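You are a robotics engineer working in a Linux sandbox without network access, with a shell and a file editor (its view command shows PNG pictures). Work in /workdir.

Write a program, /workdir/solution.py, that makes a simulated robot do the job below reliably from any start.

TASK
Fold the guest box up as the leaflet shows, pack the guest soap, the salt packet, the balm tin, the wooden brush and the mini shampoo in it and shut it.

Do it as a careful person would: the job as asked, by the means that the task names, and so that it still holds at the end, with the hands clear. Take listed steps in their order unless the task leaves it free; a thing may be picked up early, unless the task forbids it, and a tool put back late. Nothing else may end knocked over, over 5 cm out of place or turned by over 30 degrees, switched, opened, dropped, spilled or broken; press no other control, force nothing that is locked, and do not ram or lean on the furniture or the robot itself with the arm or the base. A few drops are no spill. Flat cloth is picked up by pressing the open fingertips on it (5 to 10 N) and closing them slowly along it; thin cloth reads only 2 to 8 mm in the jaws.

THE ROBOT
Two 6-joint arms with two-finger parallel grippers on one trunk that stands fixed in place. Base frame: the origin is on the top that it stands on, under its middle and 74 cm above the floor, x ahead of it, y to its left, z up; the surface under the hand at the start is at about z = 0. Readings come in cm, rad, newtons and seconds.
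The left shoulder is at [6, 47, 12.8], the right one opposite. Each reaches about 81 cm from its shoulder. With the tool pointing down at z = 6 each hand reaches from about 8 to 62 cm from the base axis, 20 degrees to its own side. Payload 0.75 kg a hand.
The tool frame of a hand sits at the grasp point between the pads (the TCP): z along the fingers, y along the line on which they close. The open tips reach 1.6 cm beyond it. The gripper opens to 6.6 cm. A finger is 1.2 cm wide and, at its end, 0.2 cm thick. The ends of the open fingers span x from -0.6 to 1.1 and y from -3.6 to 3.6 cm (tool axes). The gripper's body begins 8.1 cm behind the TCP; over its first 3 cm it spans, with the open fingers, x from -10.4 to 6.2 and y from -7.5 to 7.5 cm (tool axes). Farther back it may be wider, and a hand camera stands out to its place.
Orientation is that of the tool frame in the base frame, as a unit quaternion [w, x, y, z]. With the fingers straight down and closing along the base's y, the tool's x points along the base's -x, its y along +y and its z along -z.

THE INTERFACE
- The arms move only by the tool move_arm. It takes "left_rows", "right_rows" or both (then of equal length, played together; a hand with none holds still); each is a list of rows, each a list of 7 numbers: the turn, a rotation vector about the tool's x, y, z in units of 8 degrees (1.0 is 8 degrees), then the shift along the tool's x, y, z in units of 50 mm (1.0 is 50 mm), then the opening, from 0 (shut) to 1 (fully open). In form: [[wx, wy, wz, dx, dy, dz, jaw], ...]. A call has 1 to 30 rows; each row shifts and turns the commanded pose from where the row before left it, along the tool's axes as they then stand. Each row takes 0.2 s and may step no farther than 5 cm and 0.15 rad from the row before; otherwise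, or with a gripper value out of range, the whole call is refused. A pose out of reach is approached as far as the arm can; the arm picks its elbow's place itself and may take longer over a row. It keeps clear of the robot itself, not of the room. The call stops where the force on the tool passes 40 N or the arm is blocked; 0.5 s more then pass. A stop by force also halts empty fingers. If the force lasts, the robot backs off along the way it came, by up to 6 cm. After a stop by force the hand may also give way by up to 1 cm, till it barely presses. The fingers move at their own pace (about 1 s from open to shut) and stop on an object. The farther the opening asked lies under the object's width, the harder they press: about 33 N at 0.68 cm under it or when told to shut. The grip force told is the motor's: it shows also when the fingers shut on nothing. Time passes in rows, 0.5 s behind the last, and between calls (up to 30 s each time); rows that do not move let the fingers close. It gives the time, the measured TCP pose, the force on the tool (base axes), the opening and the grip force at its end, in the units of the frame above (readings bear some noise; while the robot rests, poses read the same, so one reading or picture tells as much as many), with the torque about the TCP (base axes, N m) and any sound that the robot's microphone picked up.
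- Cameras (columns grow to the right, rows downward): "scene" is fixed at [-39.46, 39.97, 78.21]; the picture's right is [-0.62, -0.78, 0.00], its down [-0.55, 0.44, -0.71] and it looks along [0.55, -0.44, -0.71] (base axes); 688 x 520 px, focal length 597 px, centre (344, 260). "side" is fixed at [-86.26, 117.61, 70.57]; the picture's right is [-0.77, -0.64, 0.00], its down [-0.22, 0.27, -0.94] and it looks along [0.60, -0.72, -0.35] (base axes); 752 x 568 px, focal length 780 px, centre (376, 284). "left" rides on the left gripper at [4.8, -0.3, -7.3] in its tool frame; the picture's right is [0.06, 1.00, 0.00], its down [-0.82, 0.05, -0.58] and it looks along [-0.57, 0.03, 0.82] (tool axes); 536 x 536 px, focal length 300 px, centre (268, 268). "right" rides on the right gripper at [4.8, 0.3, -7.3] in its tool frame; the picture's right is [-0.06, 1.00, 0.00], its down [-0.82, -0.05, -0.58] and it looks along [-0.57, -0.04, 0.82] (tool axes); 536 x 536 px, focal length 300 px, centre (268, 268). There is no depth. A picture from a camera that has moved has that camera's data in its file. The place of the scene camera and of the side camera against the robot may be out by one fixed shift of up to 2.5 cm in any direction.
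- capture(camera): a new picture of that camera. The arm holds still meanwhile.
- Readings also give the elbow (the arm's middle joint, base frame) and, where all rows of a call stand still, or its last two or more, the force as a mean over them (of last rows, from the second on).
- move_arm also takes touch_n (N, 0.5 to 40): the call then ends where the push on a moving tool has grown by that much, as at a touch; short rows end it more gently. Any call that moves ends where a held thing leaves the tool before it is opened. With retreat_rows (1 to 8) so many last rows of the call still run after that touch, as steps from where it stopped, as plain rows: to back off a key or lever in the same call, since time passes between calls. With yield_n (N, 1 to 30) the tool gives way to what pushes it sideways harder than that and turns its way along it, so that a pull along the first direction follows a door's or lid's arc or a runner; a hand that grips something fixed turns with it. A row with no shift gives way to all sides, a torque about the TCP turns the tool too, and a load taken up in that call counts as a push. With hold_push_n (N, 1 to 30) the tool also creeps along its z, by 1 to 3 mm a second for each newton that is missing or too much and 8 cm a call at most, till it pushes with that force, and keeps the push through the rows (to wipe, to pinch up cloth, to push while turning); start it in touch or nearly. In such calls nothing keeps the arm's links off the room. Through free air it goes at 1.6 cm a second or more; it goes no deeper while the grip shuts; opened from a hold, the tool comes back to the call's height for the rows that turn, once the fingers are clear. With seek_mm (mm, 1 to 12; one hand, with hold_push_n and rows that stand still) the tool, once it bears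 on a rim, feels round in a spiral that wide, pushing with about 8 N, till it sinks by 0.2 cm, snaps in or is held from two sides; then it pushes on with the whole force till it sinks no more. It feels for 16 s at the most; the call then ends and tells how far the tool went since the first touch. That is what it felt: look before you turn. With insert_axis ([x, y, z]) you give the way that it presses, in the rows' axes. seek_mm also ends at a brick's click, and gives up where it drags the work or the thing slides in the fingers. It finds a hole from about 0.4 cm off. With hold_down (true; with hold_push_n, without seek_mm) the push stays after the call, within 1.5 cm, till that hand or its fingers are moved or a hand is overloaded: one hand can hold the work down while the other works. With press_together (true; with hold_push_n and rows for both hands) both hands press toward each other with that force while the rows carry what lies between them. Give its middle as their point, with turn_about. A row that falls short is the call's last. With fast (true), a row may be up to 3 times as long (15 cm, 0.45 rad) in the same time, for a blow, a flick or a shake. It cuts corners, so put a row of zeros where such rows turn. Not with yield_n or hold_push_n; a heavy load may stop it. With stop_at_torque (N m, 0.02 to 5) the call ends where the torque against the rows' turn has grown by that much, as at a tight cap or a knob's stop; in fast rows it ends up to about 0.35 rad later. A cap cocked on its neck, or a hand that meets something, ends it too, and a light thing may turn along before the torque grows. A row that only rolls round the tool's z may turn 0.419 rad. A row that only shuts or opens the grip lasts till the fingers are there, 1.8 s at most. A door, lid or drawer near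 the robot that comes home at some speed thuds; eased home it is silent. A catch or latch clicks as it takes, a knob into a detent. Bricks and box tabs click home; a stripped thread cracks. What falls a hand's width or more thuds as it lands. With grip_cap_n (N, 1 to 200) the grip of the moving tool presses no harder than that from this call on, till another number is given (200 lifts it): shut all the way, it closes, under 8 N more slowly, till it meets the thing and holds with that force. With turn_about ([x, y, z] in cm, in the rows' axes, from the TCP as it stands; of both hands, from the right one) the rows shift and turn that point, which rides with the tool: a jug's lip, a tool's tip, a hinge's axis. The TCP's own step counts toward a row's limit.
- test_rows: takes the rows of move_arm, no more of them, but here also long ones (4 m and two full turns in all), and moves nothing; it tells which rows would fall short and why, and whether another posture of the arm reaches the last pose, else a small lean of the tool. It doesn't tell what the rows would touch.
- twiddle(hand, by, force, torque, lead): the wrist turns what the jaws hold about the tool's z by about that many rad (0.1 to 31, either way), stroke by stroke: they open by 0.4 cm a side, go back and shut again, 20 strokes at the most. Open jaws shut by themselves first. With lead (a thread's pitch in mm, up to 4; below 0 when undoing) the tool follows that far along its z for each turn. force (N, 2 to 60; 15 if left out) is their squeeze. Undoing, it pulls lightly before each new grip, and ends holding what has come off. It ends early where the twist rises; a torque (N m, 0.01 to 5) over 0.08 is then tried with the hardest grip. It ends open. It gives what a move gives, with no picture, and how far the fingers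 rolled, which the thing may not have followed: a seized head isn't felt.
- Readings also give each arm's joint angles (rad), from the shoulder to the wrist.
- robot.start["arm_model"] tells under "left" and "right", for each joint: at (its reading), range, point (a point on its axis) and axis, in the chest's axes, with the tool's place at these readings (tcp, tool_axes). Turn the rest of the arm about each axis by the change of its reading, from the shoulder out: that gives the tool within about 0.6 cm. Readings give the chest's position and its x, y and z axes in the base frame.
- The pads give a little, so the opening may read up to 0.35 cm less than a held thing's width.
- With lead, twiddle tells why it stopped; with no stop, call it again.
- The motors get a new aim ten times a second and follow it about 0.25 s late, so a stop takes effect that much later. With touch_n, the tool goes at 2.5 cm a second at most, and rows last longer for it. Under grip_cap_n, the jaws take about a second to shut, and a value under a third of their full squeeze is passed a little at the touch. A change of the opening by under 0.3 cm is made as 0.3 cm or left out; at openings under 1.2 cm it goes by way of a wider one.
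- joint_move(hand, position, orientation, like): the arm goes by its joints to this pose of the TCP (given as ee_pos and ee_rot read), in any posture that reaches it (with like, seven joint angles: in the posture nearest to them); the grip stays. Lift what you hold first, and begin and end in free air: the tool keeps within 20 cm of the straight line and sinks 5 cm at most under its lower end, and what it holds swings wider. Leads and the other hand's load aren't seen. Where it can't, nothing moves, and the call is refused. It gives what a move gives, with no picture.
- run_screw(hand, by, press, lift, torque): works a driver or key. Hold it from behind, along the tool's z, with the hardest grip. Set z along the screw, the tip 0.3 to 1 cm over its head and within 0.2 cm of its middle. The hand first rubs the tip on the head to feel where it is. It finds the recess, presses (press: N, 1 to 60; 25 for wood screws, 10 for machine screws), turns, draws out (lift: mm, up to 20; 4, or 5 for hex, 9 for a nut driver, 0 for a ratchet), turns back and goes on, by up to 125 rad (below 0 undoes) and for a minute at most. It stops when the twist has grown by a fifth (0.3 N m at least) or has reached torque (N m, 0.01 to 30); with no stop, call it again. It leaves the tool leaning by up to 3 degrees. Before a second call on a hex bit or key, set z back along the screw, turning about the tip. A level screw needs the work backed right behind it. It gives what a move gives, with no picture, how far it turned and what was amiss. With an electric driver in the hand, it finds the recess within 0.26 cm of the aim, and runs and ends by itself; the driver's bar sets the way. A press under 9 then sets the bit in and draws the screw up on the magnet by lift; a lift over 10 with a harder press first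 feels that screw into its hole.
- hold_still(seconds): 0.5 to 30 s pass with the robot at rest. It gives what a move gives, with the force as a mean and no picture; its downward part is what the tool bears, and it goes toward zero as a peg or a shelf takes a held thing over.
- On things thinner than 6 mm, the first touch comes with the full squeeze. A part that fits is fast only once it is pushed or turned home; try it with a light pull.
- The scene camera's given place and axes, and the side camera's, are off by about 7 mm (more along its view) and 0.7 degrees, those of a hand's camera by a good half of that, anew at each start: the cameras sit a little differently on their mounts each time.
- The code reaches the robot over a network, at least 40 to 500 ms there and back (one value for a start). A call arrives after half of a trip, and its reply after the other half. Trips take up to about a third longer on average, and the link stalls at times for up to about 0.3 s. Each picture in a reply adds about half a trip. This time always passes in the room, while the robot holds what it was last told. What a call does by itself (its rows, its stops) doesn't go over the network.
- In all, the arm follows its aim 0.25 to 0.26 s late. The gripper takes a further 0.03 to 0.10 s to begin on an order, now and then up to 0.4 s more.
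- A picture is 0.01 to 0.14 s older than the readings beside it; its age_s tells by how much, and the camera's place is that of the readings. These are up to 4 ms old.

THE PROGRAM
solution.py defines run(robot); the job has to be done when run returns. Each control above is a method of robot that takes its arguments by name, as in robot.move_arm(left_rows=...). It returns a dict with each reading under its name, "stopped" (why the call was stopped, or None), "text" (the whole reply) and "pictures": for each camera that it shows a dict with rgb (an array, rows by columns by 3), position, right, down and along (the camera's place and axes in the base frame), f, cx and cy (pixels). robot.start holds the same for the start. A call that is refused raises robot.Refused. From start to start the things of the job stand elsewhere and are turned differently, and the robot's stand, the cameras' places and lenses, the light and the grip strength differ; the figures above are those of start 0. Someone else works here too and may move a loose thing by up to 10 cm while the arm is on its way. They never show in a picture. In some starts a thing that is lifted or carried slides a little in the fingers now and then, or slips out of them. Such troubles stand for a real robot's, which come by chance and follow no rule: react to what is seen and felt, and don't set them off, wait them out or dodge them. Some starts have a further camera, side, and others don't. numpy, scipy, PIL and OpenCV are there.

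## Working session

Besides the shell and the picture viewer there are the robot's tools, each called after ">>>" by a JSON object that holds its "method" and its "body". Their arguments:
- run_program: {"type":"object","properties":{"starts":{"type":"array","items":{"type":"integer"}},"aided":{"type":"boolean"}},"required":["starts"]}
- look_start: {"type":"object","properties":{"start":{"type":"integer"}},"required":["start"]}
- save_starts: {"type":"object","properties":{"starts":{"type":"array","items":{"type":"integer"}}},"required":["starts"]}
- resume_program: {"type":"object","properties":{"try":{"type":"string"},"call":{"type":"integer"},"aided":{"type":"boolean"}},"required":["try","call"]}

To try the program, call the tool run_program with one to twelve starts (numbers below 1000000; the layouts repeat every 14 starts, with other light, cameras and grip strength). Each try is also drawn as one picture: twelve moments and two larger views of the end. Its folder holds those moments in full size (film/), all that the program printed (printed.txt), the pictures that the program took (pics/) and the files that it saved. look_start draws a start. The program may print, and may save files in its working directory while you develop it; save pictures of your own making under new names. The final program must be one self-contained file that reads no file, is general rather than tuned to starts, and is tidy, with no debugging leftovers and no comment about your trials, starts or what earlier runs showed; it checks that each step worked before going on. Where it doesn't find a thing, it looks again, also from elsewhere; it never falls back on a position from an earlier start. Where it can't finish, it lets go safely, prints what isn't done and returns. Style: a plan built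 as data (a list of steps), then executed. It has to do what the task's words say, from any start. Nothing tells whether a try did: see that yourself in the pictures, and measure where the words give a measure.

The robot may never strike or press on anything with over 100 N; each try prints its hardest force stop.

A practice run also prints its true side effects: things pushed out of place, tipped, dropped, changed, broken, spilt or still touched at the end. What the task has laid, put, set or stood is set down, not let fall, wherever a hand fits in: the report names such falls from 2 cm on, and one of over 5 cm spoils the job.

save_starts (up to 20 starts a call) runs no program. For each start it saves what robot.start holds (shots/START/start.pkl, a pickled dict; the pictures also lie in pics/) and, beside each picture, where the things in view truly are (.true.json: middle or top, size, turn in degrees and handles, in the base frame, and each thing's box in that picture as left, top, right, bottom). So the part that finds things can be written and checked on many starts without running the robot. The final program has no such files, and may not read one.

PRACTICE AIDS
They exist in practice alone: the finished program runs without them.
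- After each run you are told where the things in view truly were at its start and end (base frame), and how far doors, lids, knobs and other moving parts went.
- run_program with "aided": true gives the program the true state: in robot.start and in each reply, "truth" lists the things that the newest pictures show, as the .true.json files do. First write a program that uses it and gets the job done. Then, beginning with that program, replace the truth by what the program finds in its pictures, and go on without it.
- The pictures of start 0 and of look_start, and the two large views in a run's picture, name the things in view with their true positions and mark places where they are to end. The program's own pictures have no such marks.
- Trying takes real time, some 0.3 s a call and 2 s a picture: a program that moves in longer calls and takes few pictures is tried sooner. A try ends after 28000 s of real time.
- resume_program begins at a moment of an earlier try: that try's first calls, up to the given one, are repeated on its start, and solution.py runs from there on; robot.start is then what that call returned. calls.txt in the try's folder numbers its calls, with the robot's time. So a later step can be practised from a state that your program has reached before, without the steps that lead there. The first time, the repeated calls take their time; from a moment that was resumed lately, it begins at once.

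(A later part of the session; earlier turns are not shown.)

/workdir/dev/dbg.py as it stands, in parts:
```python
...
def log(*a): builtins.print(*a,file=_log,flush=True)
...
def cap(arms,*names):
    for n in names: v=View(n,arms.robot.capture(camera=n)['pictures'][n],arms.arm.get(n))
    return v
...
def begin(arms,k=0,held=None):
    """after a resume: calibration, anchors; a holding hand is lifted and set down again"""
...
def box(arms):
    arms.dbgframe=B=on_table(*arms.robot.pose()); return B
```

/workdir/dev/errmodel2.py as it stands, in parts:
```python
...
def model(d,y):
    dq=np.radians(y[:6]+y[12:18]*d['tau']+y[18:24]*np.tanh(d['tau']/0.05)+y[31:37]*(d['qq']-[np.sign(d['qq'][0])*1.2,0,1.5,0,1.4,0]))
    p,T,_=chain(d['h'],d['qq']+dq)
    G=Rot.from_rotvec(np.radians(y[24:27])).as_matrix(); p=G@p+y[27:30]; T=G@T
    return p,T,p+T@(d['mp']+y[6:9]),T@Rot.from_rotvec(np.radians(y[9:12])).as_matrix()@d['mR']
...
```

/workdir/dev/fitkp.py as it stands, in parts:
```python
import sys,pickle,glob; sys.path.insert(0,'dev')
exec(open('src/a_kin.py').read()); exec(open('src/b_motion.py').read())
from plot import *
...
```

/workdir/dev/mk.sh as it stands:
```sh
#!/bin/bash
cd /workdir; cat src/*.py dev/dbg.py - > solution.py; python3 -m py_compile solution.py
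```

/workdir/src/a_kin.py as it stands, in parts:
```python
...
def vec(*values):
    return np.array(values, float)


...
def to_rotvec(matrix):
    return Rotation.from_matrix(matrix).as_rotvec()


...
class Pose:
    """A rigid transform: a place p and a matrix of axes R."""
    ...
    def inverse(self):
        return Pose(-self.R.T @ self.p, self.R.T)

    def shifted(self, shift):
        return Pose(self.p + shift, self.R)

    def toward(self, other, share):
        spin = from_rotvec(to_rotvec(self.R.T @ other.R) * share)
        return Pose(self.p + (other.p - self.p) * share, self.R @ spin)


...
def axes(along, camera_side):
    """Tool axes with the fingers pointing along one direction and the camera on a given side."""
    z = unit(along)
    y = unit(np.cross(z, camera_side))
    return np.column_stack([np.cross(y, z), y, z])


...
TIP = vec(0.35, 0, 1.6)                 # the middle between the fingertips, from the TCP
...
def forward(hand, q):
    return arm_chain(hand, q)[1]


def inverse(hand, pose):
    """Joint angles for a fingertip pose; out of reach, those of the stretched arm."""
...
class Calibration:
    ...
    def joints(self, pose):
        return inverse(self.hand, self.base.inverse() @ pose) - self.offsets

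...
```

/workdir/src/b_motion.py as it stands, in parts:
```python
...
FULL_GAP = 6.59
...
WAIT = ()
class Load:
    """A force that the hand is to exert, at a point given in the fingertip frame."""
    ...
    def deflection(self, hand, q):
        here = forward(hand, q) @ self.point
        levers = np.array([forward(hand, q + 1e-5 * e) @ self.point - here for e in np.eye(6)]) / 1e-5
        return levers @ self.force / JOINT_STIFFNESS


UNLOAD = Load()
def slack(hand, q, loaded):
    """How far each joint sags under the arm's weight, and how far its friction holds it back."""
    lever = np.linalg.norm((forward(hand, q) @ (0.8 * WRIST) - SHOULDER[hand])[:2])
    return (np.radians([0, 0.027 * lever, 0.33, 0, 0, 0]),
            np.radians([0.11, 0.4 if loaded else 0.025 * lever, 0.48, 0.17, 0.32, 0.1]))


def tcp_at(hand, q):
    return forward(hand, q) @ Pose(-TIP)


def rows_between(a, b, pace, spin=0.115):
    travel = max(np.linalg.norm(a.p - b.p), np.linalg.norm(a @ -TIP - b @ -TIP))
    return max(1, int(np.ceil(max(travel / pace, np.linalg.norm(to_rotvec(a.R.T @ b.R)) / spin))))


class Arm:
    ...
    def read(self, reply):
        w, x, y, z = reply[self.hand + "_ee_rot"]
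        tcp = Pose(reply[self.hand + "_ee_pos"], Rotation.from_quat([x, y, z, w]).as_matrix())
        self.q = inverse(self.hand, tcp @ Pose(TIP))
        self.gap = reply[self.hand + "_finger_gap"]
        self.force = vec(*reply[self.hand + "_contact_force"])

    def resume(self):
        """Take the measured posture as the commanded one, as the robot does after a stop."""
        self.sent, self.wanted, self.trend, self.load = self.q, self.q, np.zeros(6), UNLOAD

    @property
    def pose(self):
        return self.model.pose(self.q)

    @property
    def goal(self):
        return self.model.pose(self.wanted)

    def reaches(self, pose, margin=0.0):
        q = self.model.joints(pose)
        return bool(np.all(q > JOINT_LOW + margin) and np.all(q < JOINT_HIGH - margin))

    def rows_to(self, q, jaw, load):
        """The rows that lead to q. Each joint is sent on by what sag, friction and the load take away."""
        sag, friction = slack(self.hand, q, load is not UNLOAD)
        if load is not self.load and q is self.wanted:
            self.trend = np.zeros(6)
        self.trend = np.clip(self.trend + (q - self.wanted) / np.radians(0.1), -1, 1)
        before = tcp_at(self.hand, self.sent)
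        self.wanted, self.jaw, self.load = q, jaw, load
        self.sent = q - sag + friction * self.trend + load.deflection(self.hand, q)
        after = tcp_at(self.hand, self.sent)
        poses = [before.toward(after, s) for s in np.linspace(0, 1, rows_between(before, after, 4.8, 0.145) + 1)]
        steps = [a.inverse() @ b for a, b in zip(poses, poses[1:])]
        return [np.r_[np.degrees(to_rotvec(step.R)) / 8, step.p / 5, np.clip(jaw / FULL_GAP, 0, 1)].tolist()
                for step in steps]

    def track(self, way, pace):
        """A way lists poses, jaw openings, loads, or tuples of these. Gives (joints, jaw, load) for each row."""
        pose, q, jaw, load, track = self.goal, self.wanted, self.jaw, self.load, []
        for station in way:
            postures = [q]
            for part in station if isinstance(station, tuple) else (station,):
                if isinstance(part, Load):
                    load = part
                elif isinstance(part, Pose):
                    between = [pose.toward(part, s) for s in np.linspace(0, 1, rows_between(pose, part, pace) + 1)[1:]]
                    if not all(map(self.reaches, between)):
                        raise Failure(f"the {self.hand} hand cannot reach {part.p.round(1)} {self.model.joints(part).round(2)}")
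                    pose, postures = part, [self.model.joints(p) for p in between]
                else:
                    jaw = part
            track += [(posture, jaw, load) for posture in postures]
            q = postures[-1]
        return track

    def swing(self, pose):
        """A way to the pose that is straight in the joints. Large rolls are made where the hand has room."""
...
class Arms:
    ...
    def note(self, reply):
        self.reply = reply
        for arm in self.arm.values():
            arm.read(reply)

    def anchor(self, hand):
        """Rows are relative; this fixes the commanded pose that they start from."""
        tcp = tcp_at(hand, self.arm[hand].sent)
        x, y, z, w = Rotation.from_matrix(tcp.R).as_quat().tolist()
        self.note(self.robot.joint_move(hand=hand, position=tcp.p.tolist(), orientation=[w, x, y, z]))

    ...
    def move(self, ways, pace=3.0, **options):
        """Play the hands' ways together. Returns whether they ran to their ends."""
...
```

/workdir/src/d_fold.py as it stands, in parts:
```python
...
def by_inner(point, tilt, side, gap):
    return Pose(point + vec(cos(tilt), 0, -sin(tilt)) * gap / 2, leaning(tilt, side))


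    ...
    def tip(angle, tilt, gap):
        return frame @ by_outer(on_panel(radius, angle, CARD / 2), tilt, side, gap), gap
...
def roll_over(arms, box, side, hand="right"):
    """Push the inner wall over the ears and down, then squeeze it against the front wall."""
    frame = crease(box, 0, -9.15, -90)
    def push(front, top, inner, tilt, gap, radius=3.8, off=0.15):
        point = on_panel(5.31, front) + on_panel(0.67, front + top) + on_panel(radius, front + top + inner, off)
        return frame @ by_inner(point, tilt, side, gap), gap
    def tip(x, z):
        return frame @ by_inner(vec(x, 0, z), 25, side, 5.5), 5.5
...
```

>>> {"method": "resume_program", "body": {"try": "052_start0", "call": 135, "aided": true}}

```text
start 0: the program ran to its end; ended at 484 s after 26 calls; force stops 0; side effects: guest box is still touched; picture: runs/053_start0/film.png
truly, at the start (base frame, cm): guest box middle [6.9, -17.6, 0.2], turned -6.0 degrees; guest soap middle [36.8, -44.6, 1.1], turned 117.0 degrees; guest box inside top [6.9, -17.5, 0.3], turned -6.0 degrees; salt packet middle [38.5, 27.4, 1.1], turned -124.0 degrees; balm tin middle [25.6, -33.0, 1.0], turned 54.0 degrees; wooden brush middle [4.0, 30.7, 1.1], turned 99.0 degrees; mini shampoo middle [23.2, 28.4, 1.1], turned -113.0 degrees; guest box leaflet middle [38.9, -0.6, 13.3], turned -77.0 degrees; guest box right lid wing middle [20.5, 4.6, 0.2], turned to 0.0 degrees (shut 90.0, open 0.0); guest box right side middle [19.2, -18.9, 0.2], turned to 0.0 degrees (shut 90.0, open 0.0); guest box right front ear middle [18.0, -30.6, 0.2], turned to -0.0 degrees (shut 90.0, open 0.0); guest box right back ear middle [20.3, -7.2, 0.2], turned to 0.0 degrees (shut 90.0, open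 0.0); guest box lid flap middle [10.3, 16.2, 0.2], turned to 0.0 degrees (shut 90.0, open 0.0); guest box lid middle [9.2, 5.4, 0.2], turned to 0.0 degrees (shut 90.0, open 0.0); pocket tissue pack middle [54.0, 37.0, 5.3], turned -98.0 degrees; guest box front wall middle [5.7, -29.4, 0.2], turned to -0.0 degrees (shut 90.0, open 0.0)
truly, at the end (base frame, cm): guest box middle [13.6, -15.6, 0.1], turned 14.0 degrees; guest soap middle [36.8, -44.6, 1.1], turned 117.0 degrees; guest box inside top [13.6, -15.5, 0.3], turned 14.0 degrees; salt packet middle [38.5, 27.4, 1.1], turned -124.0 degrees; balm tin middle [29.7, -31.8, 1.0], turned 41.0 degrees; wooden brush middle [4.0, 30.7, 1.1], turned 99.0 degrees; mini shampoo middle [23.2, 28.4, 1.1], turned -113.0 degrees; guest box inner wall middle [16.3, -25.8, 6.4], turned to 70.6 degrees (shut 90.0, open 0.0); guest box back wall middle [10.7, -4.2, 0.2], turned to 0.1 degrees (shut 90.0, open 0.0); guest box left back ear middle [4.9, -8.7, 2.8], turned to 89.1 degrees (shut 90.0, open 0.0); guest box right back ear middle [18.1, -5.3, 2.9], turned to 89.1 degrees (shut 90.0, open 0.0); guest box wall top middle [16.8, -27.8, 4.7], turned to 23.4 degrees (shut 90.0, open 0.0); guest box front wall middle [16.4, -26.1, 2.2], turned to 51.6 degrees (shut 90.0, open 0.0); guest box left side middle [4.3, -18.0, 2.8], turned to 89.2 degrees (shut 90.0, open 0.0); guest box right side middle [23.1, -13.2, 2.8], turned to 87.5 degrees (shut 90.0, open 0.0); guest box right front ear middle [22.5, -22.6, 2.9], turned to 87.9 degrees (shut 90.0, open 0.0)
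truly, parts that move: guest box right lid wing turns from 90 (shut) to 0 (open) degrees: 0 at the start, 0 to 0.2 on the way, 0.2 at the end; guest box right side turns from 90 (shut) to 0 (open) degrees: 0 at the start, 0 to 91 on the way, 87.5 at the end; guest box right front ear turns from 90 (shut) to 0 (open) degrees: -0 at the start, -13.3 to 150.6 on the way, 87.9 at the end; guest box right back ear turns from 90 (shut) to 0 (open) degrees: 0 at the start, -13.3 to 154.4 on the way, 89.1 at the end; guest box lid flap turns from 90 (shut) to 0 (open) degrees: 0 at the start, -0.1 to 1.1 on the way, 0 at the end; guest box lid turns from 90 (shut) to 0 (open) degrees: 0 at the start, -0.3 to 0 on the way, -0 at the end; guest box front wall turns from 90 (shut) to 0 (open) degrees: -0 at the start, -0.5 to 90.6 on the way, 51.6 at the end; guest box left side turns from 90 (shut) to 0 (open) degrees: 89.1 at the start, 88.2 to 90.2 on the way, 89.2 at the end
```

```bash
cd /workdir && cut -c1-200 runs/053_start0/log.txt
```

```text
#3 cap scene | 13.6 -15.7 14 IW=20 LFE=87 RFE=88 WT=1
#4 446s l at 14.9 -7.9 10.9 err -0.1 0.1 -0.1 F -1 3 -0 gap 0.0 25 | 13.6 -15.7 14 IW=20 LBE=89 LFE=87 RBE=89 RFE=88 RS=86 WT=1
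#5 448s l at -0.5 3.8 0.5 err -0.0 -0.2 0.3 F 1 2 6 gap 0.0 26 | 13.6 -15.9 14 IW=20 LBE=89 LS=89 RBE=89 RFE=88 RS=86 WT=1
#6 449s l at -0.6 3.9 0.5 err -0.1 -0.1 -0.0 F -1 -6 26 gap 0.0 26 | 13.6 -15.9 14 IW=20 LBE=89 LS=89 RBE=89 RFE=88 RS=86 WT=1
#7 452s r at 0.1 -18.7 1.5 err 0.1 -0.1 0.2 F 1 -0 2 gap 3.57 0 | 13.6 -15.9 14 IW=20 LBE=89 LS=89 RBE=89 RFE=88 RS=86 WT=1
#8 455s r at 0.0 -16.3 6.1 err 0.0 -0.4 0.1 F 2 -4 -3 gap 0.17 33 | 13.6 -15.8 14 FW=25 IW=29 LBE=89 LS=89 RBE=89 RFE=88 RS=86 WT=8
#9 458s r at 0.2 -8.4 9.7 err 0.2 -0.6 0.6 F -7 -27 7 gap 0.19 33 | 13.6 -15.8 14 FW=83 IW=24 LBE=89 LS=89 RBE=89 RFE=89 RS=86 WT=4
#11 466s r at -0.0 -14.1 12.1 err -0.0 -0.0 0.2 F -1 1 -1 gap 2.98 0 | 13.6 -15.7 14 FW=45 IW=22 LBE=89 LS=89 RBE=89 RFE=88 RS=86 WT=2
#12 cap scene | 13.6 -15.7 14 FW=45 IW=22 LBE=89 LS=89 RBE=89 RFE=88 RS=86 WT=2
#13 469s r at -0.2 -19.2 6.5 err -0.2 -0.1 0.5 F -0 0 0 gap 5.47 0 | 13.6 -15.7 14 FW=45 IW=22 LBE=89 LS=89 RBE=89 RFE=88 RS=86 WT=2
#14 471s r at 0.1 -9.0 7.8 err 0.1 -0.1 0.4 F -1 -4 0 gap 5.45 0 | 13.6 -15.6 14 FW=90 IW=33 LBE=89 LFE=90 LS=89 RBE=89 RFE=90 WT=9
#15 472s r at 0.1 -7.6 6.3 err 0.1 -0.0 0.4 F 2 -2 5 gap 5.47 0 | 13.6 -15.6 14 FW=90 IW=54 LBE=89 LFE=90 LS=89 RBE=89 RFE=90 WT=17
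#16 473s r at 0.1 -7.4 4.6 err 0.1 0.0 0.3 F 1 0 4 gap 5.51 1 | 13.6 -15.6 14 FW=90 IW=77 LBE=89 LFE=90 LS=89 RBE=89 RFE=90 WT=18
#17 474s r at 0.0 -7.3 3.2 err 0.0 0.1 0.4 F -0 1 6 gap 4.48 0 | 13.6 -15.6 14 FW=90 IW=102 LBE=89 LFE=90 LS=89 RBE=89 RFE=90 WT=16
#18 475s r at 0.1 -7.5 3.0 err 0.1 0.1 0.4 F -2 -1 2 gap 3.91 1 | 13.6 -15.6 14 FW=89 IW=113 LBE=89 LFE=90 LS=89 RBE=89 RFE=89 WT=15
#19 476s r at 0.1 -8.0 2.8 err 0.1 0.1 0.4 F -1 -0 1 gap 2.66 3 | 13.6 -15.6 14 FW=90 IW=128 LBE=89 LFE=90 LS=89 RBE=89 RFE=90 WT=15
#20 477s r at 0.1 -8.4 2.6 err 0.1 0.2 0.5 F 0 -1 1 gap 1.75 12 | 13.6 -15.6 14 FW=90 IW=126 LBE=89 LFE=90 LS=89 RBE=89 RFE=90 WT=35
#21 479s r at 0.1 -8.7 2.5 err 0.1 0.1 0.4 F 2 3 2 gap 0.97 24 | 13.6 -15.6 14 FW=91 IW=124 LBE=89 LFE=90 LS=89 RBE=89 RFE=90 WT=51
#22 480s r at 0.1 -8.7 2.5 err 0.1 0.1 0.4 F 1 4 3 gap 2.05 1 | 13.6 -15.6 14 FW=90 IW=120 LBE=89 LFE=90 LS=89 RBE=89 RFE=90 WT=47
#23 482s r at 0.1 -8.7 2.5 err 0.1 0.1 0.4 F 1 2 1 gap 5.07 1 | 13.6 -15.6 14 FW=88 IW=109 LBE=89 LFE=90 LS=89 RBE=89 RFE=89 WT=37
#24 483s r at -0.0 -8.8 10.3 err -0.0 -0.0 0.2 F 1 -0 -2 gap 5.05 0 | 13.6 -15.6 14 FW=52 IW=71 LBE=89 LS=89 RBE=89 RFE=88 RS=88 WT=23
#25 cap scene | 13.6 -15.6 14 FW=52 IW=71 LBE=89 LFE=88 LS=89 RBE=89 RFE=88 RS=88
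#26 cap right | 13.6 -15.6 14 FW=52 IW=71 LBE=89 LS=89 RBE=89 RFE=88 RS=88 WT=23
```

```bash
cd /workdir && python3 - <<'EOF'
s=open('src/d_fold.py').read()
a=s.index('    def push(front, top, inner')
b=s.index('def tow')
s=s[:a]+'''    def tip(x, z, tilt=25, gap=2.6):
        return frame @ by_inner(vec(x, 0, z), tilt, side, gap), gap
    arms.move({hand: [2.6, tip(7.5, 12), tip(7.5, 6)]})
    arms.move({hand: [tip(4, 6.5), tip(1, 7.1), tip(-0.6, 7.1), tip(-1.3, 6.8)]}, pace=1.5)
    arms.move({hand: [tip(-1.8, 6.2)]})
    arms.move({hand: [tip(-2.05, 5.5)]})
    arms.move({hand: [tip(-2.1, 4.8)]})
    arms.move({hand: [tip(-2.1, 4.1, 20)]})
    arms.move({hand: [tip(-2.2, 3.2, 10), tip(-2.3, 2.2, 0)]})
    arms.move({hand: [tip(-1.7, 2.0, 0, 2.0), tip(-1.3, 1.8, 0, 1.5)]})
    arms.move({hand: [tip(-0.33, 1.6, 0, 0.0), WAIT, WAIT]})
    arms.move({hand: [tip(-0.33, 1.0, 0, 0.0), WAIT, WAIT]})
    arms.move({hand: [2.0, WAIT, WAIT]})
    arms.move({hand: [5.0, WAIT, WAIT]})
    arms.move({hand: [arms[hand].goal.shifted(Z * 8)]})


'''+s[b:]
open('src/d_fold.py','w').write(s)
EOF
dev/mk.sh <<'EOF'
def experiment(arms,spy):
    begin(arms,0,24)
    roll_over(arms,box(arms),-1)
    cap(arms,'scene','right')
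EOF
```

```text
(no output)
```

>>> {"method": "resume_program", "body": {"try": "053_start0", "call": 147, "aided": true}}

```text
start 0: the program ran to its end; ended at 486 s after 15 calls; force stops 1, the hardest at 46 N; side effects: guest box is still touched; guest box front is still touched; guest box inner is still touched; picture: runs/054_start0/film.png
truly, at the start (base frame, cm): guest box middle [6.9, -17.6, 0.2], turned -6.0 degrees; guest soap middle [36.8, -44.6, 1.1], turned 117.0 degrees; guest box inside top [6.9, -17.5, 0.3], turned -6.0 degrees; salt packet middle [38.5, 27.4, 1.1], turned -124.0 degrees; balm tin middle [25.6, -33.0, 1.0], turned 54.0 degrees; wooden brush middle [4.0, 30.7, 1.1], turned 99.0 degrees; mini shampoo middle [23.2, 28.4, 1.1], turned -113.0 degrees; guest box leaflet middle [38.9, -0.6, 13.3], turned -77.0 degrees; guest box right lid wing middle [20.5, 4.6, 0.2], turned to 0.0 degrees (shut 90.0, open 0.0); guest box right side middle [19.2, -18.9, 0.2], turned to 0.0 degrees (shut 90.0, open 0.0); guest box right front ear middle [18.0, -30.6, 0.2], turned to -0.0 degrees (shut 90.0, open 0.0); guest box right back ear middle [20.3, -7.2, 0.2], turned to 0.0 degrees (shut 90.0, open 0.0); guest box lid flap middle [10.3, 16.2, 0.2], turned to 0.0 degrees (shut 90.0, open 0.0); guest box lid middle [9.2, 5.4, 0.2], turned to 0.0 degrees (shut 90.0, open 0.0); pocket tissue pack middle [54.0, 37.0, 5.3], turned -98.0 degrees; guest box front wall middle [5.7, -29.4, 0.2], turned to -0.0 degrees (shut 90.0, open 0.0)
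truly, at the end (base frame, cm): guest box middle [13.6, -15.1, 0.2], turned 15.0 degrees; guest soap middle [36.8, -44.6, 1.1], turned 117.0 degrees; guest box inside top [13.5, -14.9, 0.3], turned 15.0 degrees; salt packet middle [38.5, 27.4, 1.1], turned -124.0 degrees; balm tin middle [29.7, -31.8, 1.0], turned 41.0 degrees; wooden brush middle [4.0, 30.7, 1.1], turned 99.0 degrees; mini shampoo middle [23.2, 28.4, 1.1], turned -113.0 degrees; guest box wall top middle [15.8, -23.7, 5.4], turned to 95.3 degrees (shut 90.0, open 0.0); guest box inner wall middle [15.5, -22.5, 3.0], turned to 65.2 degrees (shut 90.0, open 0.0); guest box front wall middle [15.9, -24.0, 2.8], turned to 88.9 degrees (shut 90.0, open 0.0); guest box right front ear middle [22.3, -21.9, 2.8], turned to 89.6 degrees (shut 90.0, open 0.0); guest box left front ear middle [9.3, -25.3, 2.8], turned to 89.6 degrees (shut 90.0, open 0.0); guest box back wall middle [10.6, -3.6, 0.2], turned to 0.1 degrees (shut 90.0, open 0.0); guest box left back ear middle [4.8, -8.2, 2.8], turned to 89.1 degrees (shut 90.0, open 0.0); guest box right back ear middle [17.8, -4.8, 2.8], turned to 89.1 degrees (shut 90.0, open 0.0); guest box left side middle [4.2, -17.5, 2.8], turned to 90.0 degrees (shut 90.0, open 0.0)
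truly, parts that move: guest box right lid wing turns from 90 (shut) to 0 (open) degrees: 0 at the start, 0 to 0.2 on the way, 0.2 at the end; guest box right side turns from 90 (shut) to 0 (open) degrees: 0 at the start, 0 to 90 on the way, 90 at the end; guest box right front ear turns from 90 (shut) to 0 (open) degrees: -0 at the start, -0 to 99.2 on the way, 89.6 at the end; guest box right back ear turns from 90 (shut) to 0 (open) degrees: 0 at the start, 0 to 89.1 on the way, 89.1 at the end; guest box lid flap turns from 90 (shut) to 0 (open) degrees: 0 at the start, 0 to 0 on the way, 0 at the end; guest box lid turns from 90 (shut) to 0 (open) degrees: 0 at the start, 0 to 0 on the way, -0 at the end; guest box front wall turns from 90 (shut) to 0 (open) degrees: -0 at the start, -0.1 to 90.9 on the way, 88.9 at the end; guest box inner wall turns from 90 (shut) to 0 (open) degrees: 20 at the start, 20 to 65.2 on the way, 65.2 at the end
```

```bash
cd /workdir && cut -c1-200 runs/054_start0/log.txt | sed -E 's/ (L|R)(B|F)?(E|S)=[0-9]+//g'
```

```text
#2 470s l at 12.1 -11.8 0.5 err 0.0 0.0 0.3 F -0 1 6 gap 0.0 26 | 13.6 -15.2 15 FW=43 IW=22 WT=2
#3 472s l at 12.0 -11.8 0.5 err -0.1 0.1 -0.0 F 1 -5 20 gap 0.0 26 | 13.6 -15.1 15 FW=43 IW=22 WT=2
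#5 cap scene | 13.6 -15.1 15 FW=43 IW=22 WT=2
#6 475s r at -0.1 -17.9 5.7 err -0.1 -0.1 0.1 F 0 0 1 gap 2.58 0 | 13.6 -15.1 15 FW=43 IW=22 WT=2
#7 477s r at 0.2 -9.3 6.5 err 0.2 -0.2 0.1 F -2 -8 3 gap 2.53 0 | 13.6 -15.1 15 FW=91 IW=35 WT=12
#8 478s r at 0.2 -8.7 6.0 err 0.2 -0.2 0.2 F -0 -7 7 gap 2.53 0 | 13.6 -15.1 15 FW=91 IW=42 WT=26
#9 479s r at 0.2 -8.3 5.4 err 0.2 -0.0 0.3 F 1 -5 9 gap 2.56 0 | 13.6 -15.1 15 FW=91 IW=42 WT=46
#10 480s r at 0.2 -8.1 4.9 err 0.2 0.2 0.5 F -1 -3 11 gap 2.6 0 | 13.6 -15.1 15 FW=91 IW=42 WT=60
#11 481s r at 0.2 -8.0 4.8 err 0.2 0.3 1.0 F -6 -9 17 gap 2.66 3 | 13.6 -15.1 15 FW=91 IW=50 WT=58
#12 482s r at 0.2 -8.0 2.6 err 0.2 0.2 0.3 F -1 -2 5 gap 2.64 2 | 13.6 -15.1 15 FW=90 IW=55 WT=94
#13 483s r at 0.2 -8.3 2.5 err 0.2 0.3 0.6 F -0 -1 21 gap 1.92 19 | 13.6 -15.1 15 FW=89 IW=63 WT=96
#14 484s r at 0.2 -8.4 2.5 err 0.2 0.4 0.8 F -3 -2 28 gap 1.84 33 | 13.6 -15.1 15 FW=89 IW=65 WT=96
   !! ['stopped in row 2 (right hand): the force on the tool passed its limit at 46 N (the readings are from after the stop); the commanded pose is now the measured one']
#15 486s r at 0.2 -8.4 2.5 err 0.0 0.0 0.0 F -1 -2 -0 gap 1.82 33 | 13.6 -15.1 15 FW=89 IW=65 WT=95
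FAIL stopped
```

```bash
cd /workdir && python3 - <<'EOF'
s=open('src/d_fold.py').read()
a=s.index('    arms.move({hand: [tip(-1.8, 6.2)]})')
b=s.index('def tow')
s=s[:a]+'''    arms.move({hand: [tip(-1.8, 6.2), tip(-2.1, 5.5, 25, 2.9), tip(-2.3, 4.8, 25, 3.2), tip(-2.5, 4.1, 20, 3.2)]}, pace=1.0)
    arms.move({hand: [tip(-2.7, 3.2, 10, 3.2), tip(-2.8, 2.2, 0, 3.2)]}, pace=1.0)
    arms.move({hand: [tip(-2.9, 0.9, 0, 3.2)]}, pace=1.0)
    arms.move({hand: [tip(-2.3, 1.1, 0, 2.5)]})
    arms.move({hand: [tip(-1.8, 1.2, 0, 2.0)]})
    arms.move({hand: [tip(-1.3, 1.3, 0, 1.4)]})
    arms.move({hand: [tip(-0.33, 1.3, 0, 0.0), WAIT, WAIT]})
    arms.move({hand: [tip(-0.33, 0.8, 0, 0.0), WAIT, WAIT]})
    arms.move({hand: [2.0, WAIT, WAIT]})
    arms.move({hand: [5.0, WAIT, WAIT]})
    arms.move({hand: [arms[hand].goal.shifted(Z * 8)]})


'''+s[b:]
open('src/d_fold.py','w').write(s)
EOF
cat > dev/lg <<'EOF'
#!/bin/bash
cd /workdir; d=$(ls -d runs/*/ | tail -${1:-1}); for x in $d; do echo $x; cut -c1-260 $x/log.txt | sed -E "s/ (L|R)(B|F)?(E|S)=(8[6-9]|9[0-3])\b//g"; done
EOF
chmod +x dev/lg
dev/mk.sh <<'EOF'
def experiment(arms,spy):
    begin(arms,0,24)
    roll_over(arms,box(arms),-1)
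    cap(arms,'scene','right')
EOF
```

```text
(no output)
```

>>> {"method": "resume_program", "body": {"try": "053_start0", "call": 147, "aided": true}}

```text
start 0: the program ran to its end; ended at 483 s after 11 calls; force stops 0; side effects: guest box is still touched; guest box front is still touched; guest box inner is still touched; picture: runs/055_start0/film.png
truly, at the start (base frame, cm): guest box middle [6.9, -17.6, 0.2], turned -6.0 degrees; guest soap middle [36.8, -44.6, 1.1], turned 117.0 degrees; guest box inside top [6.9, -17.5, 0.3], turned -6.0 degrees; salt packet middle [38.5, 27.4, 1.1], turned -124.0 degrees; balm tin middle [25.6, -33.0, 1.0], turned 54.0 degrees; wooden brush middle [4.0, 30.7, 1.1], turned 99.0 degrees; mini shampoo middle [23.2, 28.4, 1.1], turned -113.0 degrees; guest box leaflet middle [38.9, -0.6, 13.3], turned -77.0 degrees; guest box right lid wing middle [20.5, 4.6, 0.2], turned to 0.0 degrees (shut 90.0, open 0.0); guest box right side middle [19.2, -18.9, 0.2], turned to 0.0 degrees (shut 90.0, open 0.0); guest box right front ear middle [18.0, -30.6, 0.2], turned to -0.0 degrees (shut 90.0, open 0.0); guest box right back ear middle [20.3, -7.2, 0.2], turned to 0.0 degrees (shut 90.0, open 0.0); guest box lid flap middle [10.3, 16.2, 0.2], turned to 0.0 degrees (shut 90.0, open 0.0); guest box lid middle [9.2, 5.4, 0.2], turned to 0.0 degrees (shut 90.0, open 0.0); pocket tissue pack middle [54.0, 37.0, 5.3], turned -98.0 degrees; guest box front wall middle [5.7, -29.4, 0.2], turned to -0.0 degrees (shut 90.0, open 0.0)
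truly, at the end (base frame, cm): guest box middle [13.6, -15.0, 0.2], turned 15.0 degrees; guest box inside top [13.5, -14.9, 0.3], turned 15.0 degrees; salt packet middle [38.5, 27.4, 1.1], turned -124.0 degrees; balm tin middle [29.7, -31.8, 1.0], turned 41.0 degrees; wooden brush middle [4.0, 30.7, 1.1], turned 99.0 degrees; mini shampoo middle [23.2, 28.4, 1.1], turned -113.0 degrees; guest box inner wall middle [15.5, -22.4, 3.0], turned to 65.0 degrees (shut 90.0, open 0.0); guest box front wall middle [15.9, -23.9, 2.8], turned to 88.9 degrees (shut 90.0, open 0.0); guest box wall top middle [15.8, -23.6, 5.4], turned to 95.4 degrees (shut 90.0, open 0.0); guest box right front ear middle [22.3, -21.9, 2.8], turned to 89.5 degrees (shut 90.0, open 0.0); guest box left front ear middle [9.3, -25.3, 2.8], turned to 89.5 degrees (shut 90.0, open 0.0); guest box back wall middle [10.6, -3.6, 0.2], turned to 0.1 degrees (shut 90.0, open 0.0); guest box left back ear middle [4.8, -8.1, 2.8], turned to 89.1 degrees (shut 90.0, open 0.0); guest box right back ear middle [17.9, -4.8, 2.8], turned to 89.1 degrees (shut 90.0, open 0.0); guest box left side middle [4.2, -17.5, 2.8], turned to 89.8 degrees (shut 90.0, open 0.0); guest box right side middle [22.9, -12.6, 2.8], turned to 89.8 degrees (shut 90.0, open 0.0)
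truly, parts that move: guest box right lid wing turns from 90 (shut) to 0 (open) degrees: 0 at the start, 0 to 0 on the way, 0 at the end; guest box right side turns from 90 (shut) to 0 (open) degrees: 0 at the start, 0 to 89.8 on the way, 89.8 at the end; guest box right front ear turns from 90 (shut) to 0 (open) degrees: -0 at the start, -0 to 100.1 on the way, 89.5 at the end; guest box right back ear turns from 90 (shut) to 0 (open) degrees: 0 at the start, 0 to 89.1 on the way, 89.1 at the end; guest box lid flap turns from 90 (shut) to 0 (open) degrees: 0 at the start, 0 to 0 on the way, 0 at the end; guest box lid turns from 90 (shut) to 0 (open) degrees: 0 at the start, 0 to 0 on the way, 0 at the end; guest box front wall turns from 90 (shut) to 0 (open) degrees: -0 at the start, -0 to 91 on the way, 88.9 at the end; guest box inner wall turns from 90 (shut) to 0 (open) degrees: 21.8 at the start, 21.5 to 65 on the way, 65 at the end
```

```bash
/workdir/dev/lg
```

```text
runs/055_start0/
#2 470s l at 12.1 -11.8 0.5 err -0.0 0.0 0.3 F 0 1 6 gap 0.0 26 | 13.6 -15.2 15 FW=43 IW=22 WT=2
#3 472s l at 12.0 -11.7 0.5 err -0.1 0.1 -0.0 F 1 -6 19 gap 0.0 26 | 13.6 -15.0 15 FW=43 IW=22 WT=2
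#5 cap scene | 13.6 -15.0 15 FW=43 IW=22 WT=2
#6 475s r at -0.0 -17.9 5.7 err -0.0 -0.1 0.1 F 0 0 1 gap 2.58 0 | 13.6 -15.0 15 FW=43 IW=22 WT=2
#7 477s r at 0.1 -9.2 6.5 err 0.1 -0.2 0.1 F -1 -7 3 gap 2.53 0 | 13.6 -15.0 15 FW=91 IW=35 WT=12
#8 479s r at 0.4 -7.8 4.6 err 0.4 0.3 0.9 F -4 -6 15 gap 3.27 1 | 13.6 -15.0 15 FW=91 IW=49 LFE=105 RFE=100 WT=56
#9 481s r at 0.2 -7.8 2.7 err 0.2 0.2 0.4 F -2 -2 2 gap 3.25 2 | 13.6 -15.0 15 FW=88 IW=60 WT=82
#10 482s r at 0.2 -7.8 1.2 err 0.2 0.1 0.2 F 1 2 5 gap 3.23 0 | 13.6 -15.0 15 FW=89 IW=59 WT=93
   !! ['stopped in row 1 (right hand): the held thing left the tool; the commanded pose is now the measured one']
#11 483s r at 0.1 -8.1 1.2 err 0.0 0.0 0.0 F -0 -1 2 gap 2.43 2 | 13.6 -15.0 15 FW=89 IW=65 WT=95
FAIL stopped
```

```bash
cd /workdir && python3 - <<'EOF'
s=open('src/b_motion.py').read()
a=s.index('    def rows_to(')
b=s.index('    def track(')
s=s[:a]+'''    def aims_to(self, q, jaw, load):
        """The aims that lead to q. Each joint is sent on by what sag, friction and the load take away."""
        sag, friction = slack(self.hand, q, load is not UNLOAD)
        if load is not self.load and q is self.wanted:
            self.trend = np.zeros(6)
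        self.trend = np.clip(self.trend + (q - self.wanted) / np.radians(0.1), -1, 1)
        before = self.aim
        self.wanted, self.jaw, self.load = q, jaw, load
        self.sent = q - sag + friction * self.trend + load.deflection(self.hand, q)
        shares = np.linspace(0, 1, rows_between(before, self.aim, 4.8, 0.145) + 1)[1:]
        return [(before.toward(self.aim, share), jaw) for share in shares]

'''+s[b:]
s=s.replace('''    def reaches(self''','''    @property
    def aim(self):
        return forward(self.hand, self.sent) @ Pose(-TIP)

    def reaches(self''')
a=s.index('def tcp_at'); b=s.index('def rows_between')
s=s[:a]+'''def rows_along(aims):
    """The rows that lead from each aim (a TCP pose and a jaw opening) to the next."""
    steps = [(a.inverse() @ b, jaw) for (a, _), (b, jaw) in zip(aims, aims[1:])]
    return [np.r_[np.degrees(to_rotvec(step.R)) / 8, step.p / 5, np.clip(jaw / FULL_GAP, 0, 1)].tolist()
            for step, jaw in steps]


'''+s[b:]
a=s.index('    def anchor(')
s=s[:a]+'''    def anchor(self, hand, aim=None):
        """Rows are relative; this fixes the commanded pose that they start from."""
        aim = aim or self.arm[hand].aim
        x, y, z, w = Rotation.from_matrix(aim.R).as_quat().tolist()
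        self.note(self.robot.joint_move(hand=hand, position=aim.p.tolist(), orientation=[w, x, y, z]))

    def rest(self, seconds):
        self.note(self.robot.hold_still(seconds=seconds))

    def move(self, ways, pace=3.0, **options):
        """Play the hands' ways together. Returns whether they ran to their ends."""
        tracks = {hand: self.arm[hand].track(way, pace) for hand, way in ways.items()}
        aims = {hand: [(self.arm[hand].aim, self.arm[hand].jaw)] for hand in ways}
        for hand, track in tracks.items():
            aims[hand] += [aim for state in track for aim in self.arm[hand].aims_to(*state)]
        length = max(map(len, aims.values()))
        for own in aims.values():
            own += own[-1:] * (length - len(own))
        done = 0
        while done < length - 1:
            rows = {hand + "_rows": rows_along(own[done:done + 31]) for hand, own in aims.items()}
            self.note(self.robot.move_arm(**rows, **options))
            let_go = re.search(r"row (\\d+).*held thing left", self.reply["text"])
            if let_go:
                done += int(let_go.group(1))
                for hand, own in aims.items():
                    self.anchor(hand, own[done][0])
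            elif self.reply["stopped"] or "out of reach" in self.reply["text"]:
                for hand in ways:
                    self.arm[hand].resume()
                return False
            else:
                done += 30
        return True


'''
open('src/b_motion.py','w').write(s)
s=open('src/a_kin.py').read()
open('src/a_kin.py','w').write('import re\n\n'+s)
EOF
dev/mk.sh <<'EOF'
def experiment(arms,spy):
    begin(arms,0,24)
    roll_over(arms,box(arms),-1)
    cap(arms,'scene','right')
EOF
```

```text
(no output)
```

>>> {"method": "resume_program", "body": {"try": "053_start0", "call": 147, "aided": true}}

```text
start 0: the program ran to its end; ended at 493 s after 20 calls; force stops 0; side effects: guest box is still touched; picture: runs/056_start0/film.png
truly, at the start (base frame, cm): guest box middle [6.9, -17.6, 0.2], turned -6.0 degrees; guest soap middle [36.8, -44.6, 1.1], turned 117.0 degrees; guest box inside top [6.9, -17.5, 0.3], turned -6.0 degrees; salt packet middle [38.5, 27.4, 1.1], turned -124.0 degrees; balm tin middle [25.6, -33.0, 1.0], turned 54.0 degrees; wooden brush middle [4.0, 30.7, 1.1], turned 99.0 degrees; mini shampoo middle [23.2, 28.4, 1.1], turned -113.0 degrees; guest box leaflet middle [38.9, -0.6, 13.3], turned -77.0 degrees; guest box right lid wing middle [20.5, 4.6, 0.2], turned to 0.0 degrees (shut 90.0, open 0.0); guest box right side middle [19.2, -18.9, 0.2], turned to 0.0 degrees (shut 90.0, open 0.0); guest box right front ear middle [18.0, -30.6, 0.2], turned to -0.0 degrees (shut 90.0, open 0.0); guest box right back ear middle [20.3, -7.2, 0.2], turned to 0.0 degrees (shut 90.0, open 0.0); guest box lid flap middle [10.3, 16.2, 0.2], turned to 0.0 degrees (shut 90.0, open 0.0); guest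 box lid middle [9.2, 5.4, 0.2], turned to 0.0 degrees (shut 90.0, open 0.0); pocket tissue pack middle [54.0, 37.0, 5.3], turned -98.0 degrees; guest box front wall middle [5.7, -29.4, 0.2], turned to -0.0 degrees (shut 90.0, open 0.0)
truly, at the end (base frame, cm): guest box middle [13.6, -15.0, 0.2], turned 15.0 degrees; guest soap middle [36.8, -44.6, 1.1], turned 117.0 degrees; guest box inside top [13.5, -14.8, 0.3], turned 15.0 degrees; salt packet middle [38.5, 27.4, 1.1], turned -124.0 degrees; balm tin middle [29.7, -31.8, 1.0], turned 41.0 degrees; wooden brush middle [4.0, 30.7, 1.1], turned 99.0 degrees; mini shampoo middle [23.2, 28.4, 1.1], turned -113.0 degrees; guest box wall top middle [15.8, -23.6, 5.5], turned to 76.2 degrees (shut 90.0, open 0.0); guest box inner wall middle [15.7, -23.2, 3.0], turned to 102.8 degrees (shut 90.0, open 0.0); guest box back wall middle [10.6, -3.6, 0.2], turned to 0.1 degrees (shut 90.0, open 0.0); guest box left back ear middle [4.8, -8.1, 2.8], turned to 89.1 degrees (shut 90.0, open 0.0); guest box front wall middle [15.9, -23.9, 2.8], turned to 89.6 degrees (shut 90.0, open 0.0); guest box right back ear middle [17.9, -4.7, 2.8], turned to 89.1 degrees (shut 90.0, open 0.0); guest box right front ear middle [22.3, -21.9, 2.8], turned to 89.6 degrees (shut 90.0, open 0.0); guest box left side middle [4.2, -17.4, 2.8], turned to 89.8 degrees (shut 90.0, open 0.0); guest box left front ear middle [9.3, -25.3, 2.8], turned to 89.6 degrees (shut 90.0, open 0.0)
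truly, parts that move: guest box right lid wing turns from 90 (shut) to 0 (open) degrees: 0 at the start, 0 to 0 on the way, 0 at the end; guest box right side turns from 90 (shut) to 0 (open) degrees: 0 at the start, 0 to 85.7 on the way, 85.7 at the end; guest box right front ear turns from 90 (shut) to 0 (open) degrees: -0 at the start, -0 to 97.5 on the way, 89.6 at the end; guest box right back ear turns from 90 (shut) to 0 (open) degrees: 0 at the start, 0 to 89.1 on the way, 89.1 at the end; guest box lid flap turns from 90 (shut) to 0 (open) degrees: 0 at the start, 0 to 0 on the way, 0 at the end; guest box lid turns from 90 (shut) to 0 (open) degrees: 0 at the start, 0 to 0 on the way, 0 at the end; guest box front wall turns from 90 (shut) to 0 (open) degrees: -0 at the start, -0 to 90.8 on the way, 89.6 at the end; guest box inner wall turns from 90 (shut) to 0 (open) degrees: 21.8 at the start, 21.5 to 109.1 on the way, 102.8 at the end
```

```bash
/workdir/dev/lg
```

```text
runs/056_start0/
#2 470s l at 12.1 -11.8 0.5 err -0.0 0.0 0.3 F 0 1 6 gap 0.0 26 | 13.6 -15.2 15 FW=43 IW=22 WT=2
#3 472s l at 12.0 -11.7 0.5 err -0.1 0.1 -0.0 F 1 -6 19 gap 0.0 26 | 13.6 -15.0 15 FW=43 IW=22 WT=2
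#5 cap scene | 13.6 -15.0 15 FW=43 IW=22 WT=2
#6 475s r at 0.1 -17.9 5.8 err 0.1 -0.1 0.2 F 0 -1 1 gap 2.58 0 | 13.6 -15.0 15 FW=43 IW=22 WT=2
#7 477s r at 0.2 -9.1 6.6 err 0.2 -0.1 0.2 F -1 -6 4 gap 2.51 0 | 13.6 -15.0 15 FW=91 IW=36 LFE=94 RFE=94 WT=13
#8 479s r at 0.4 -7.9 4.5 err 0.4 0.3 0.8 F -3 -4 11 gap 3.27 1 | 13.6 -15.0 15 FW=91 IW=48 LFE=100 RFE=98 WT=60
#9 481s r at 0.2 -7.8 2.7 err 0.2 0.1 0.4 F -2 -2 3 gap 3.17 2 | 13.6 -15.0 15 FW=88 IW=54 WT=87
#10 482s r at 0.2 -7.8 1.2 err 0.2 0.1 0.2 F 1 1 6 gap 3.15 1 | 13.6 -15.0 15 FW=89 IW=56 WT=97
#11 483s r at 0.0 -8.1 1.4 err 0.0 -0.0 0.1 F 2 5 -1 gap 2.58 2 | 13.6 -15.0 15 FW=89 IW=63 WT=96
#12 484s r at 0.0 -8.1 1.4 err 0.0 0.2 0.0 F 5 8 -0 gap 2.32 15 | 13.6 -15.0 15 FW=89 IW=66 WT=95
#13 485s r at 0.0 -8.4 1.5 err 0.0 0.2 0.0 F 4 5 -2 gap 1.79 20 | 13.6 -15.0 15 FW=89 IW=87 WT=80
#14 486s r at 0.0 -8.8 1.6 err 0.0 -0.0 0.1 F 3 5 -1 gap 0.84 22 | 13.6 -15.0 15 FW=90 IW=109 WT=71
#15 488s r at 0.0 -8.8 1.5 err 0.0 0.0 0.6 F -4 -5 20 gap 0.84 22 | 13.6 -15.0 15 FW=90 IW=108 WT=72
#16 489s r at 0.0 -8.8 1.1 err 0.0 -0.0 0.1 F 0 -0 1 gap 2.03 0 | 13.6 -15.0 15 FW=90 IW=104 WT=75
#17 491s r at -0.0 -8.9 1.0 err -0.0 -0.0 0.1 F 0 -1 2 gap 5.04 0 | 13.6 -15.0 15 FW=90 IW=103 WT=76
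#18 492s r at -0.1 -9.0 8.9 err -0.1 -0.1 -0.0 F -0 1 -2 gap 5.04 0 | 13.6 -15.0 15 FW=90 IW=103 WT=76
#19 cap scene | 13.6 -15.0 15 FW=90 IW=103 WT=76
#20 cap right | 13.6 -15.0 15 FW=90 IW=103 WT=76
```

```bash
cd /workdir && dev/mk.sh <<'EOF'
def experiment(arms,spy):
    begin(arms,0)
    arms.move({'left':[arms['left'].goal.shifted(Z*8),Pose((15,12,14),axes(-Z,Y))]})
    B=box(arms); h='right'
    R=B.R@axes(-Z,Y)
    top=Pose(B@vec(0,-8.7,5.75),R)
    log(arms[h].model.joints(top))
    arms.move({h:[3.0]+arms[h].swing(top.shifted(Z*3))+[top.shifted(Z*0.6),top.shifted(-0.3*Z),WAIT,WAIT]})
    for N in (10,20,28,34):
        arms.move({h:[top.shifted(-0.1*Z),Load(-N*Z),WAIT,WAIT]})
    arms.rest(4)
    arms.move({h:[UNLOAD,top.shifted(Z*8)]})
    arms.rest(10)
    cap(arms,'scene','right')
EOF
```

```text
(no output)
```

>>> {"method": "resume_program", "body": {"try": "056_start0", "call": 167, "aided": true}}

```text
start 0: the program ran to its end; ended at 527 s after 14 calls; force stops 0; side effects: none; picture: runs/057_start0/film.png
truly, at the start (base frame, cm): guest box middle [6.9, -17.6, 0.2], turned -6.0 degrees; guest soap middle [36.8, -44.6, 1.1], turned 117.0 degrees; guest box inside top [6.9, -17.5, 0.3], turned -6.0 degrees; salt packet middle [38.5, 27.4, 1.1], turned -124.0 degrees; balm tin middle [25.6, -33.0, 1.0], turned 54.0 degrees; wooden brush middle [4.0, 30.7, 1.1], turned 99.0 degrees; mini shampoo middle [23.2, 28.4, 1.1], turned -113.0 degrees; guest box leaflet middle [38.9, -0.6, 13.3], turned -77.0 degrees; guest box right lid wing middle [20.5, 4.6, 0.2], turned to 0.0 degrees (shut 90.0, open 0.0); guest box right side middle [19.2, -18.9, 0.2], turned to 0.0 degrees (shut 90.0, open 0.0); guest box right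 front ear middle [18.0, -30.6, 0.2], turned to -0.0 degrees (shut 90.0, open 0.0); guest box right back ear middle [20.3, -7.2, 0.2], turned to 0.0 degrees (shut 90.0, open 0.0); guest box lid flap middle [10.3, 16.2, 0.2], turned to 0.0 degrees (shut 90.0, open 0.0); guest box lid middle [9.2, 5.4, 0.2], turned to 0.0 degrees (shut 90.0, open 0.0); pocket tissue pack middle [54.0, 37.0, 5.3], turned -98.0 degrees; guest box front wall middle [5.7, -29.4, 0.2], turned to -0.0 degrees (shut 90.0, open 0.0)
truly, at the end (base frame, cm): guest box middle [13.4, -14.5, 0.2], turned 14.0 degrees; guest soap middle [36.8, -44.6, 1.1], turned 117.0 degrees; guest box inside top [13.4, -14.3, 0.3], turned 14.0 degrees; salt packet middle [38.5, 27.4, 1.1], turned -124.0 degrees; balm tin middle [29.7, -31.8, 1.0], turned 41.0 degrees; wooden brush middle [4.0, 30.7, 1.1], turned 99.0 degrees; mini shampoo middle [23.2, 28.4, 1.1], turned -113.0 degrees; guest box wall top middle [15.6, -23.1, 5.4], turned to 91.4 degrees (shut 90.0, open 0.0); guest box inner wall middle [15.5, -22.7, 2.8], turned to 87.8 degrees (shut 90.0, open 0.0); guest box front wall middle [15.7, -23.4, 2.8], turned to 89.5 degrees (shut 90.0, open 0.0); guest box right front ear middle [22.1, -21.4, 2.8], turned to 89.6 degrees (shut 90.0, open 0.0); guest box left front ear middle [9.1, -24.7, 2.8], turned to 89.6 degrees (shut 90.0, open 0.0); guest box right lid wing middle [18.5, 11.1, 0.2], turned to 0.2 degrees (shut 90.0, open 0.0); guest box lid middle [7.6, 7.9, 0.2], turned to 0.0 degrees (shut 90.0, open 0.0); guest box right side middle [22.8, -12.1, 2.8], turned to 89.5 degrees (shut 90.0, open 0.0); guest box left side middle [4.0, -16.9, 2.8], turned to 89.8 degrees (shut 90.0, open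 0.0)
truly, parts that move: guest box right lid wing turns from 90 (shut) to 0 (open) degrees: 0 at the start, 0 to 0.2 on the way, 0.2 at the end; guest box right side turns from 90 (shut) to 0 (open) degrees: 0 at the start, 0 to 89.5 on the way, 89.5 at the end; guest box right front ear turns from 90 (shut) to 0 (open) degrees: -0 at the start, -0 to 97.5 on the way, 89.6 at the end; guest box right back ear turns from 90 (shut) to 0 (open) degrees: 0 at the start, 0 to 89.1 on the way, 89.1 at the end; guest box lid flap turns from 90 (shut) to 0 (open) degrees: 0 at the start, 0 to 0 on the way, 0 at the end; guest box lid turns from 90 (shut) to 0 (open) degrees: 0 at the start, -0.3 to 0 on the way, 0 at the end; guest box front wall turns from 90 (shut) to 0 (open) degrees: -0 at the start, -0 to 90.8 on the way, 89.5 at the end; guest box inner wall turns from 90 (shut) to 0 (open) degrees: 21.8 at the start, 21.5 to 109.1 on the way, 87.8 at the end
```

```bash
/workdir/dev/lg
```

```text
runs/057_start0/
#3 cap scene | 13.4 -14.4 15 FW=90 IW=103 WT=76
#4 498s l at 15.1 12.0 14.0 err 0.1 -0.0 -0.0 F -0 -4 -0 gap 0.0 26 | 13.4 -14.4 15 FW=90 IW=103 WT=76
[ 1.22 -0.17  2.3  -0.09  1.01  2.46]
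   !! ['heard: click, click']
#5 504s r at 0.0 -8.6 5.6 err 0.0 0.1 0.2 F -1 -1 12 gap 3.06 1 | 13.4 -14.4 15 FW=90 IW=98 WT=81
#6 505s r at -0.0 -8.7 5.6 err -0.0 -0.0 -0.0 F 3 1 6 gap 3.0 0 | 13.4 -14.4 15 FW=90 IW=98 WT=82
#7 506s r at -0.0 -8.8 5.6 err -0.0 -0.1 -0.0 F 2 1 14 gap 3.0 0 | 13.4 -14.4 14 FW=90 IW=97 WT=82
#8 508s r at -0.1 -8.8 5.6 err -0.1 -0.1 -0.1 F 3 3 19 gap 3.0 0 | 13.4 -14.4 14 FW=90 IW=93 WT=86
#9 509s r at -0.0 -8.8 5.5 err -0.0 -0.1 -0.1 F 3 3 24 gap 3.0 0 | 13.4 -14.4 14 tilt 1 FW=90 IW=89 WT=90
#11 516s r at 0.0 -8.6 13.8 err 0.0 0.1 0.1 F 0 0 -2 gap 3.04 0 | 13.4 -14.5 14 FW=90 IW=88 WT=91
#13 cap scene | 13.4 -14.5 14 FW=90 IW=88 WT=91
#14 cap right | 13.4 -14.5 14 FW=90 IW=88 WT=91
```

```bash
cd /workdir && cat dev/layouts.py && python3 dev/layouts.py | tail -30; ls -t tmp | head -3
```

```text
import json,glob,numpy as np,pickle
L={}
for k in range(14):
    T={}
    for f in glob.glob(f'/workdir/shots/{k}/pics/*.true.json'):
        d=json.load(open(f))
        for t in (d if isinstance(d,list) else d['things']): T[t['name']]=t
    L[k]=T
if __name__=='__main__':
    import cv2
    exec(open('/workdir/src/a_kin.py').read()); exec(open('/workdir/src/c_vision.py').read())
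    S=3.0; tiles=[]
    px=lambda p:np.int32(np.c_[(62-p[:,1])*S,(60-p[:,0])*S]*8)
    for k,T in L.items():
        im=np.full((int(76*S),int(130*S),3),235,np.uint8); im[int(69.5*S):]=180
        b=T['guest box']; o=np.r_[OUTLINE,OUTLINE[::-1]*[-1,1]]; B=on_table(*b['centre'][:2],b['yaw'])
        cv2.fillPoly(im,[px(B@np.c_[o,0*o[:,0]])],(230,170,120),cv2.LINE_AA,3)
        for n,t in T.items():
            if 'size' in t and 'centre' in t:
                c=np.array([(1,1,0),(1,-1,0),(-1,-1,0),(-1,1,0)])*t['size']/2
                cv2.polylines(im,[px(on_table(*t['centre'][:2],t['yaw'])@c)],True,(0,0,200) if 'leaf' in n else (0,100,0),1,cv2.LINE_AA,3)
        for c,r in (((0,0),4.8),((6,47),10),((6,-47),10)): cv2.circle(im,tuple(px(np.array([c]))[0].tolist()),int(r*S*8),(60,60,60),2,cv2.LINE_AA,3)
        cv2.putText(im,str(k),(5,20),0,0.7,(0,0,0),2); im[:,-1]=0
        tiles.append(im)
        t=T.get('guest box leaflet'); print(k,t and (t['centre'][:2],t['yaw']),b['size'],end='; ')
    tiles+= [tiles[0]*0]
    cv2.imwrite('/workdir/tmp/a.png',np.vstack([np.hstack(tiles[i:i+3]) for i in range(0,15,3)]))
0 ([38.9, -0.6], -77.0) [19.3, 18.3, 0.3]; 1 None [19.3, 18.3, 0.3]; 2 ([40.2, 0.5], -94.0) [19.3, 18.3, 0.3]; 3 ([42.9, -9.6], -96.0) [19.3, 18.3, 0.3]; 4 ([40.3, -11.9], -87.0) [19.3, 18.3, 0.3]; 5 ([48.5, -20.8], -88.0) [19.3, 18.3, 0.3]; 6 ([45.9, -4.0], -89.0) [19.3, 18.3, 0.3]; 7 ([46.2, -1.3], -82.0) [19.3, 18.3, 0.3]; 8 ([48.9, -8.4], -86.0) [19.3, 18.3, 0.3]; 9 ([43.6, -11.8], -84.0) [19.3, 18.3, 0.3]; 10 ([39.3, -14.6], -81.0) [19.3, 18.3, 0.3]; 11 ([47.9, -3.1], -92.0) [19.3, 18.3, 0.3]; 12 ([43.2, -8.6], -90.0) [19.3, 18.3, 0.3]; 13 ([40.8, -14.0], -88.0) [19.3, 18.3, 0.3]; a.png
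exp.py
e.py
```

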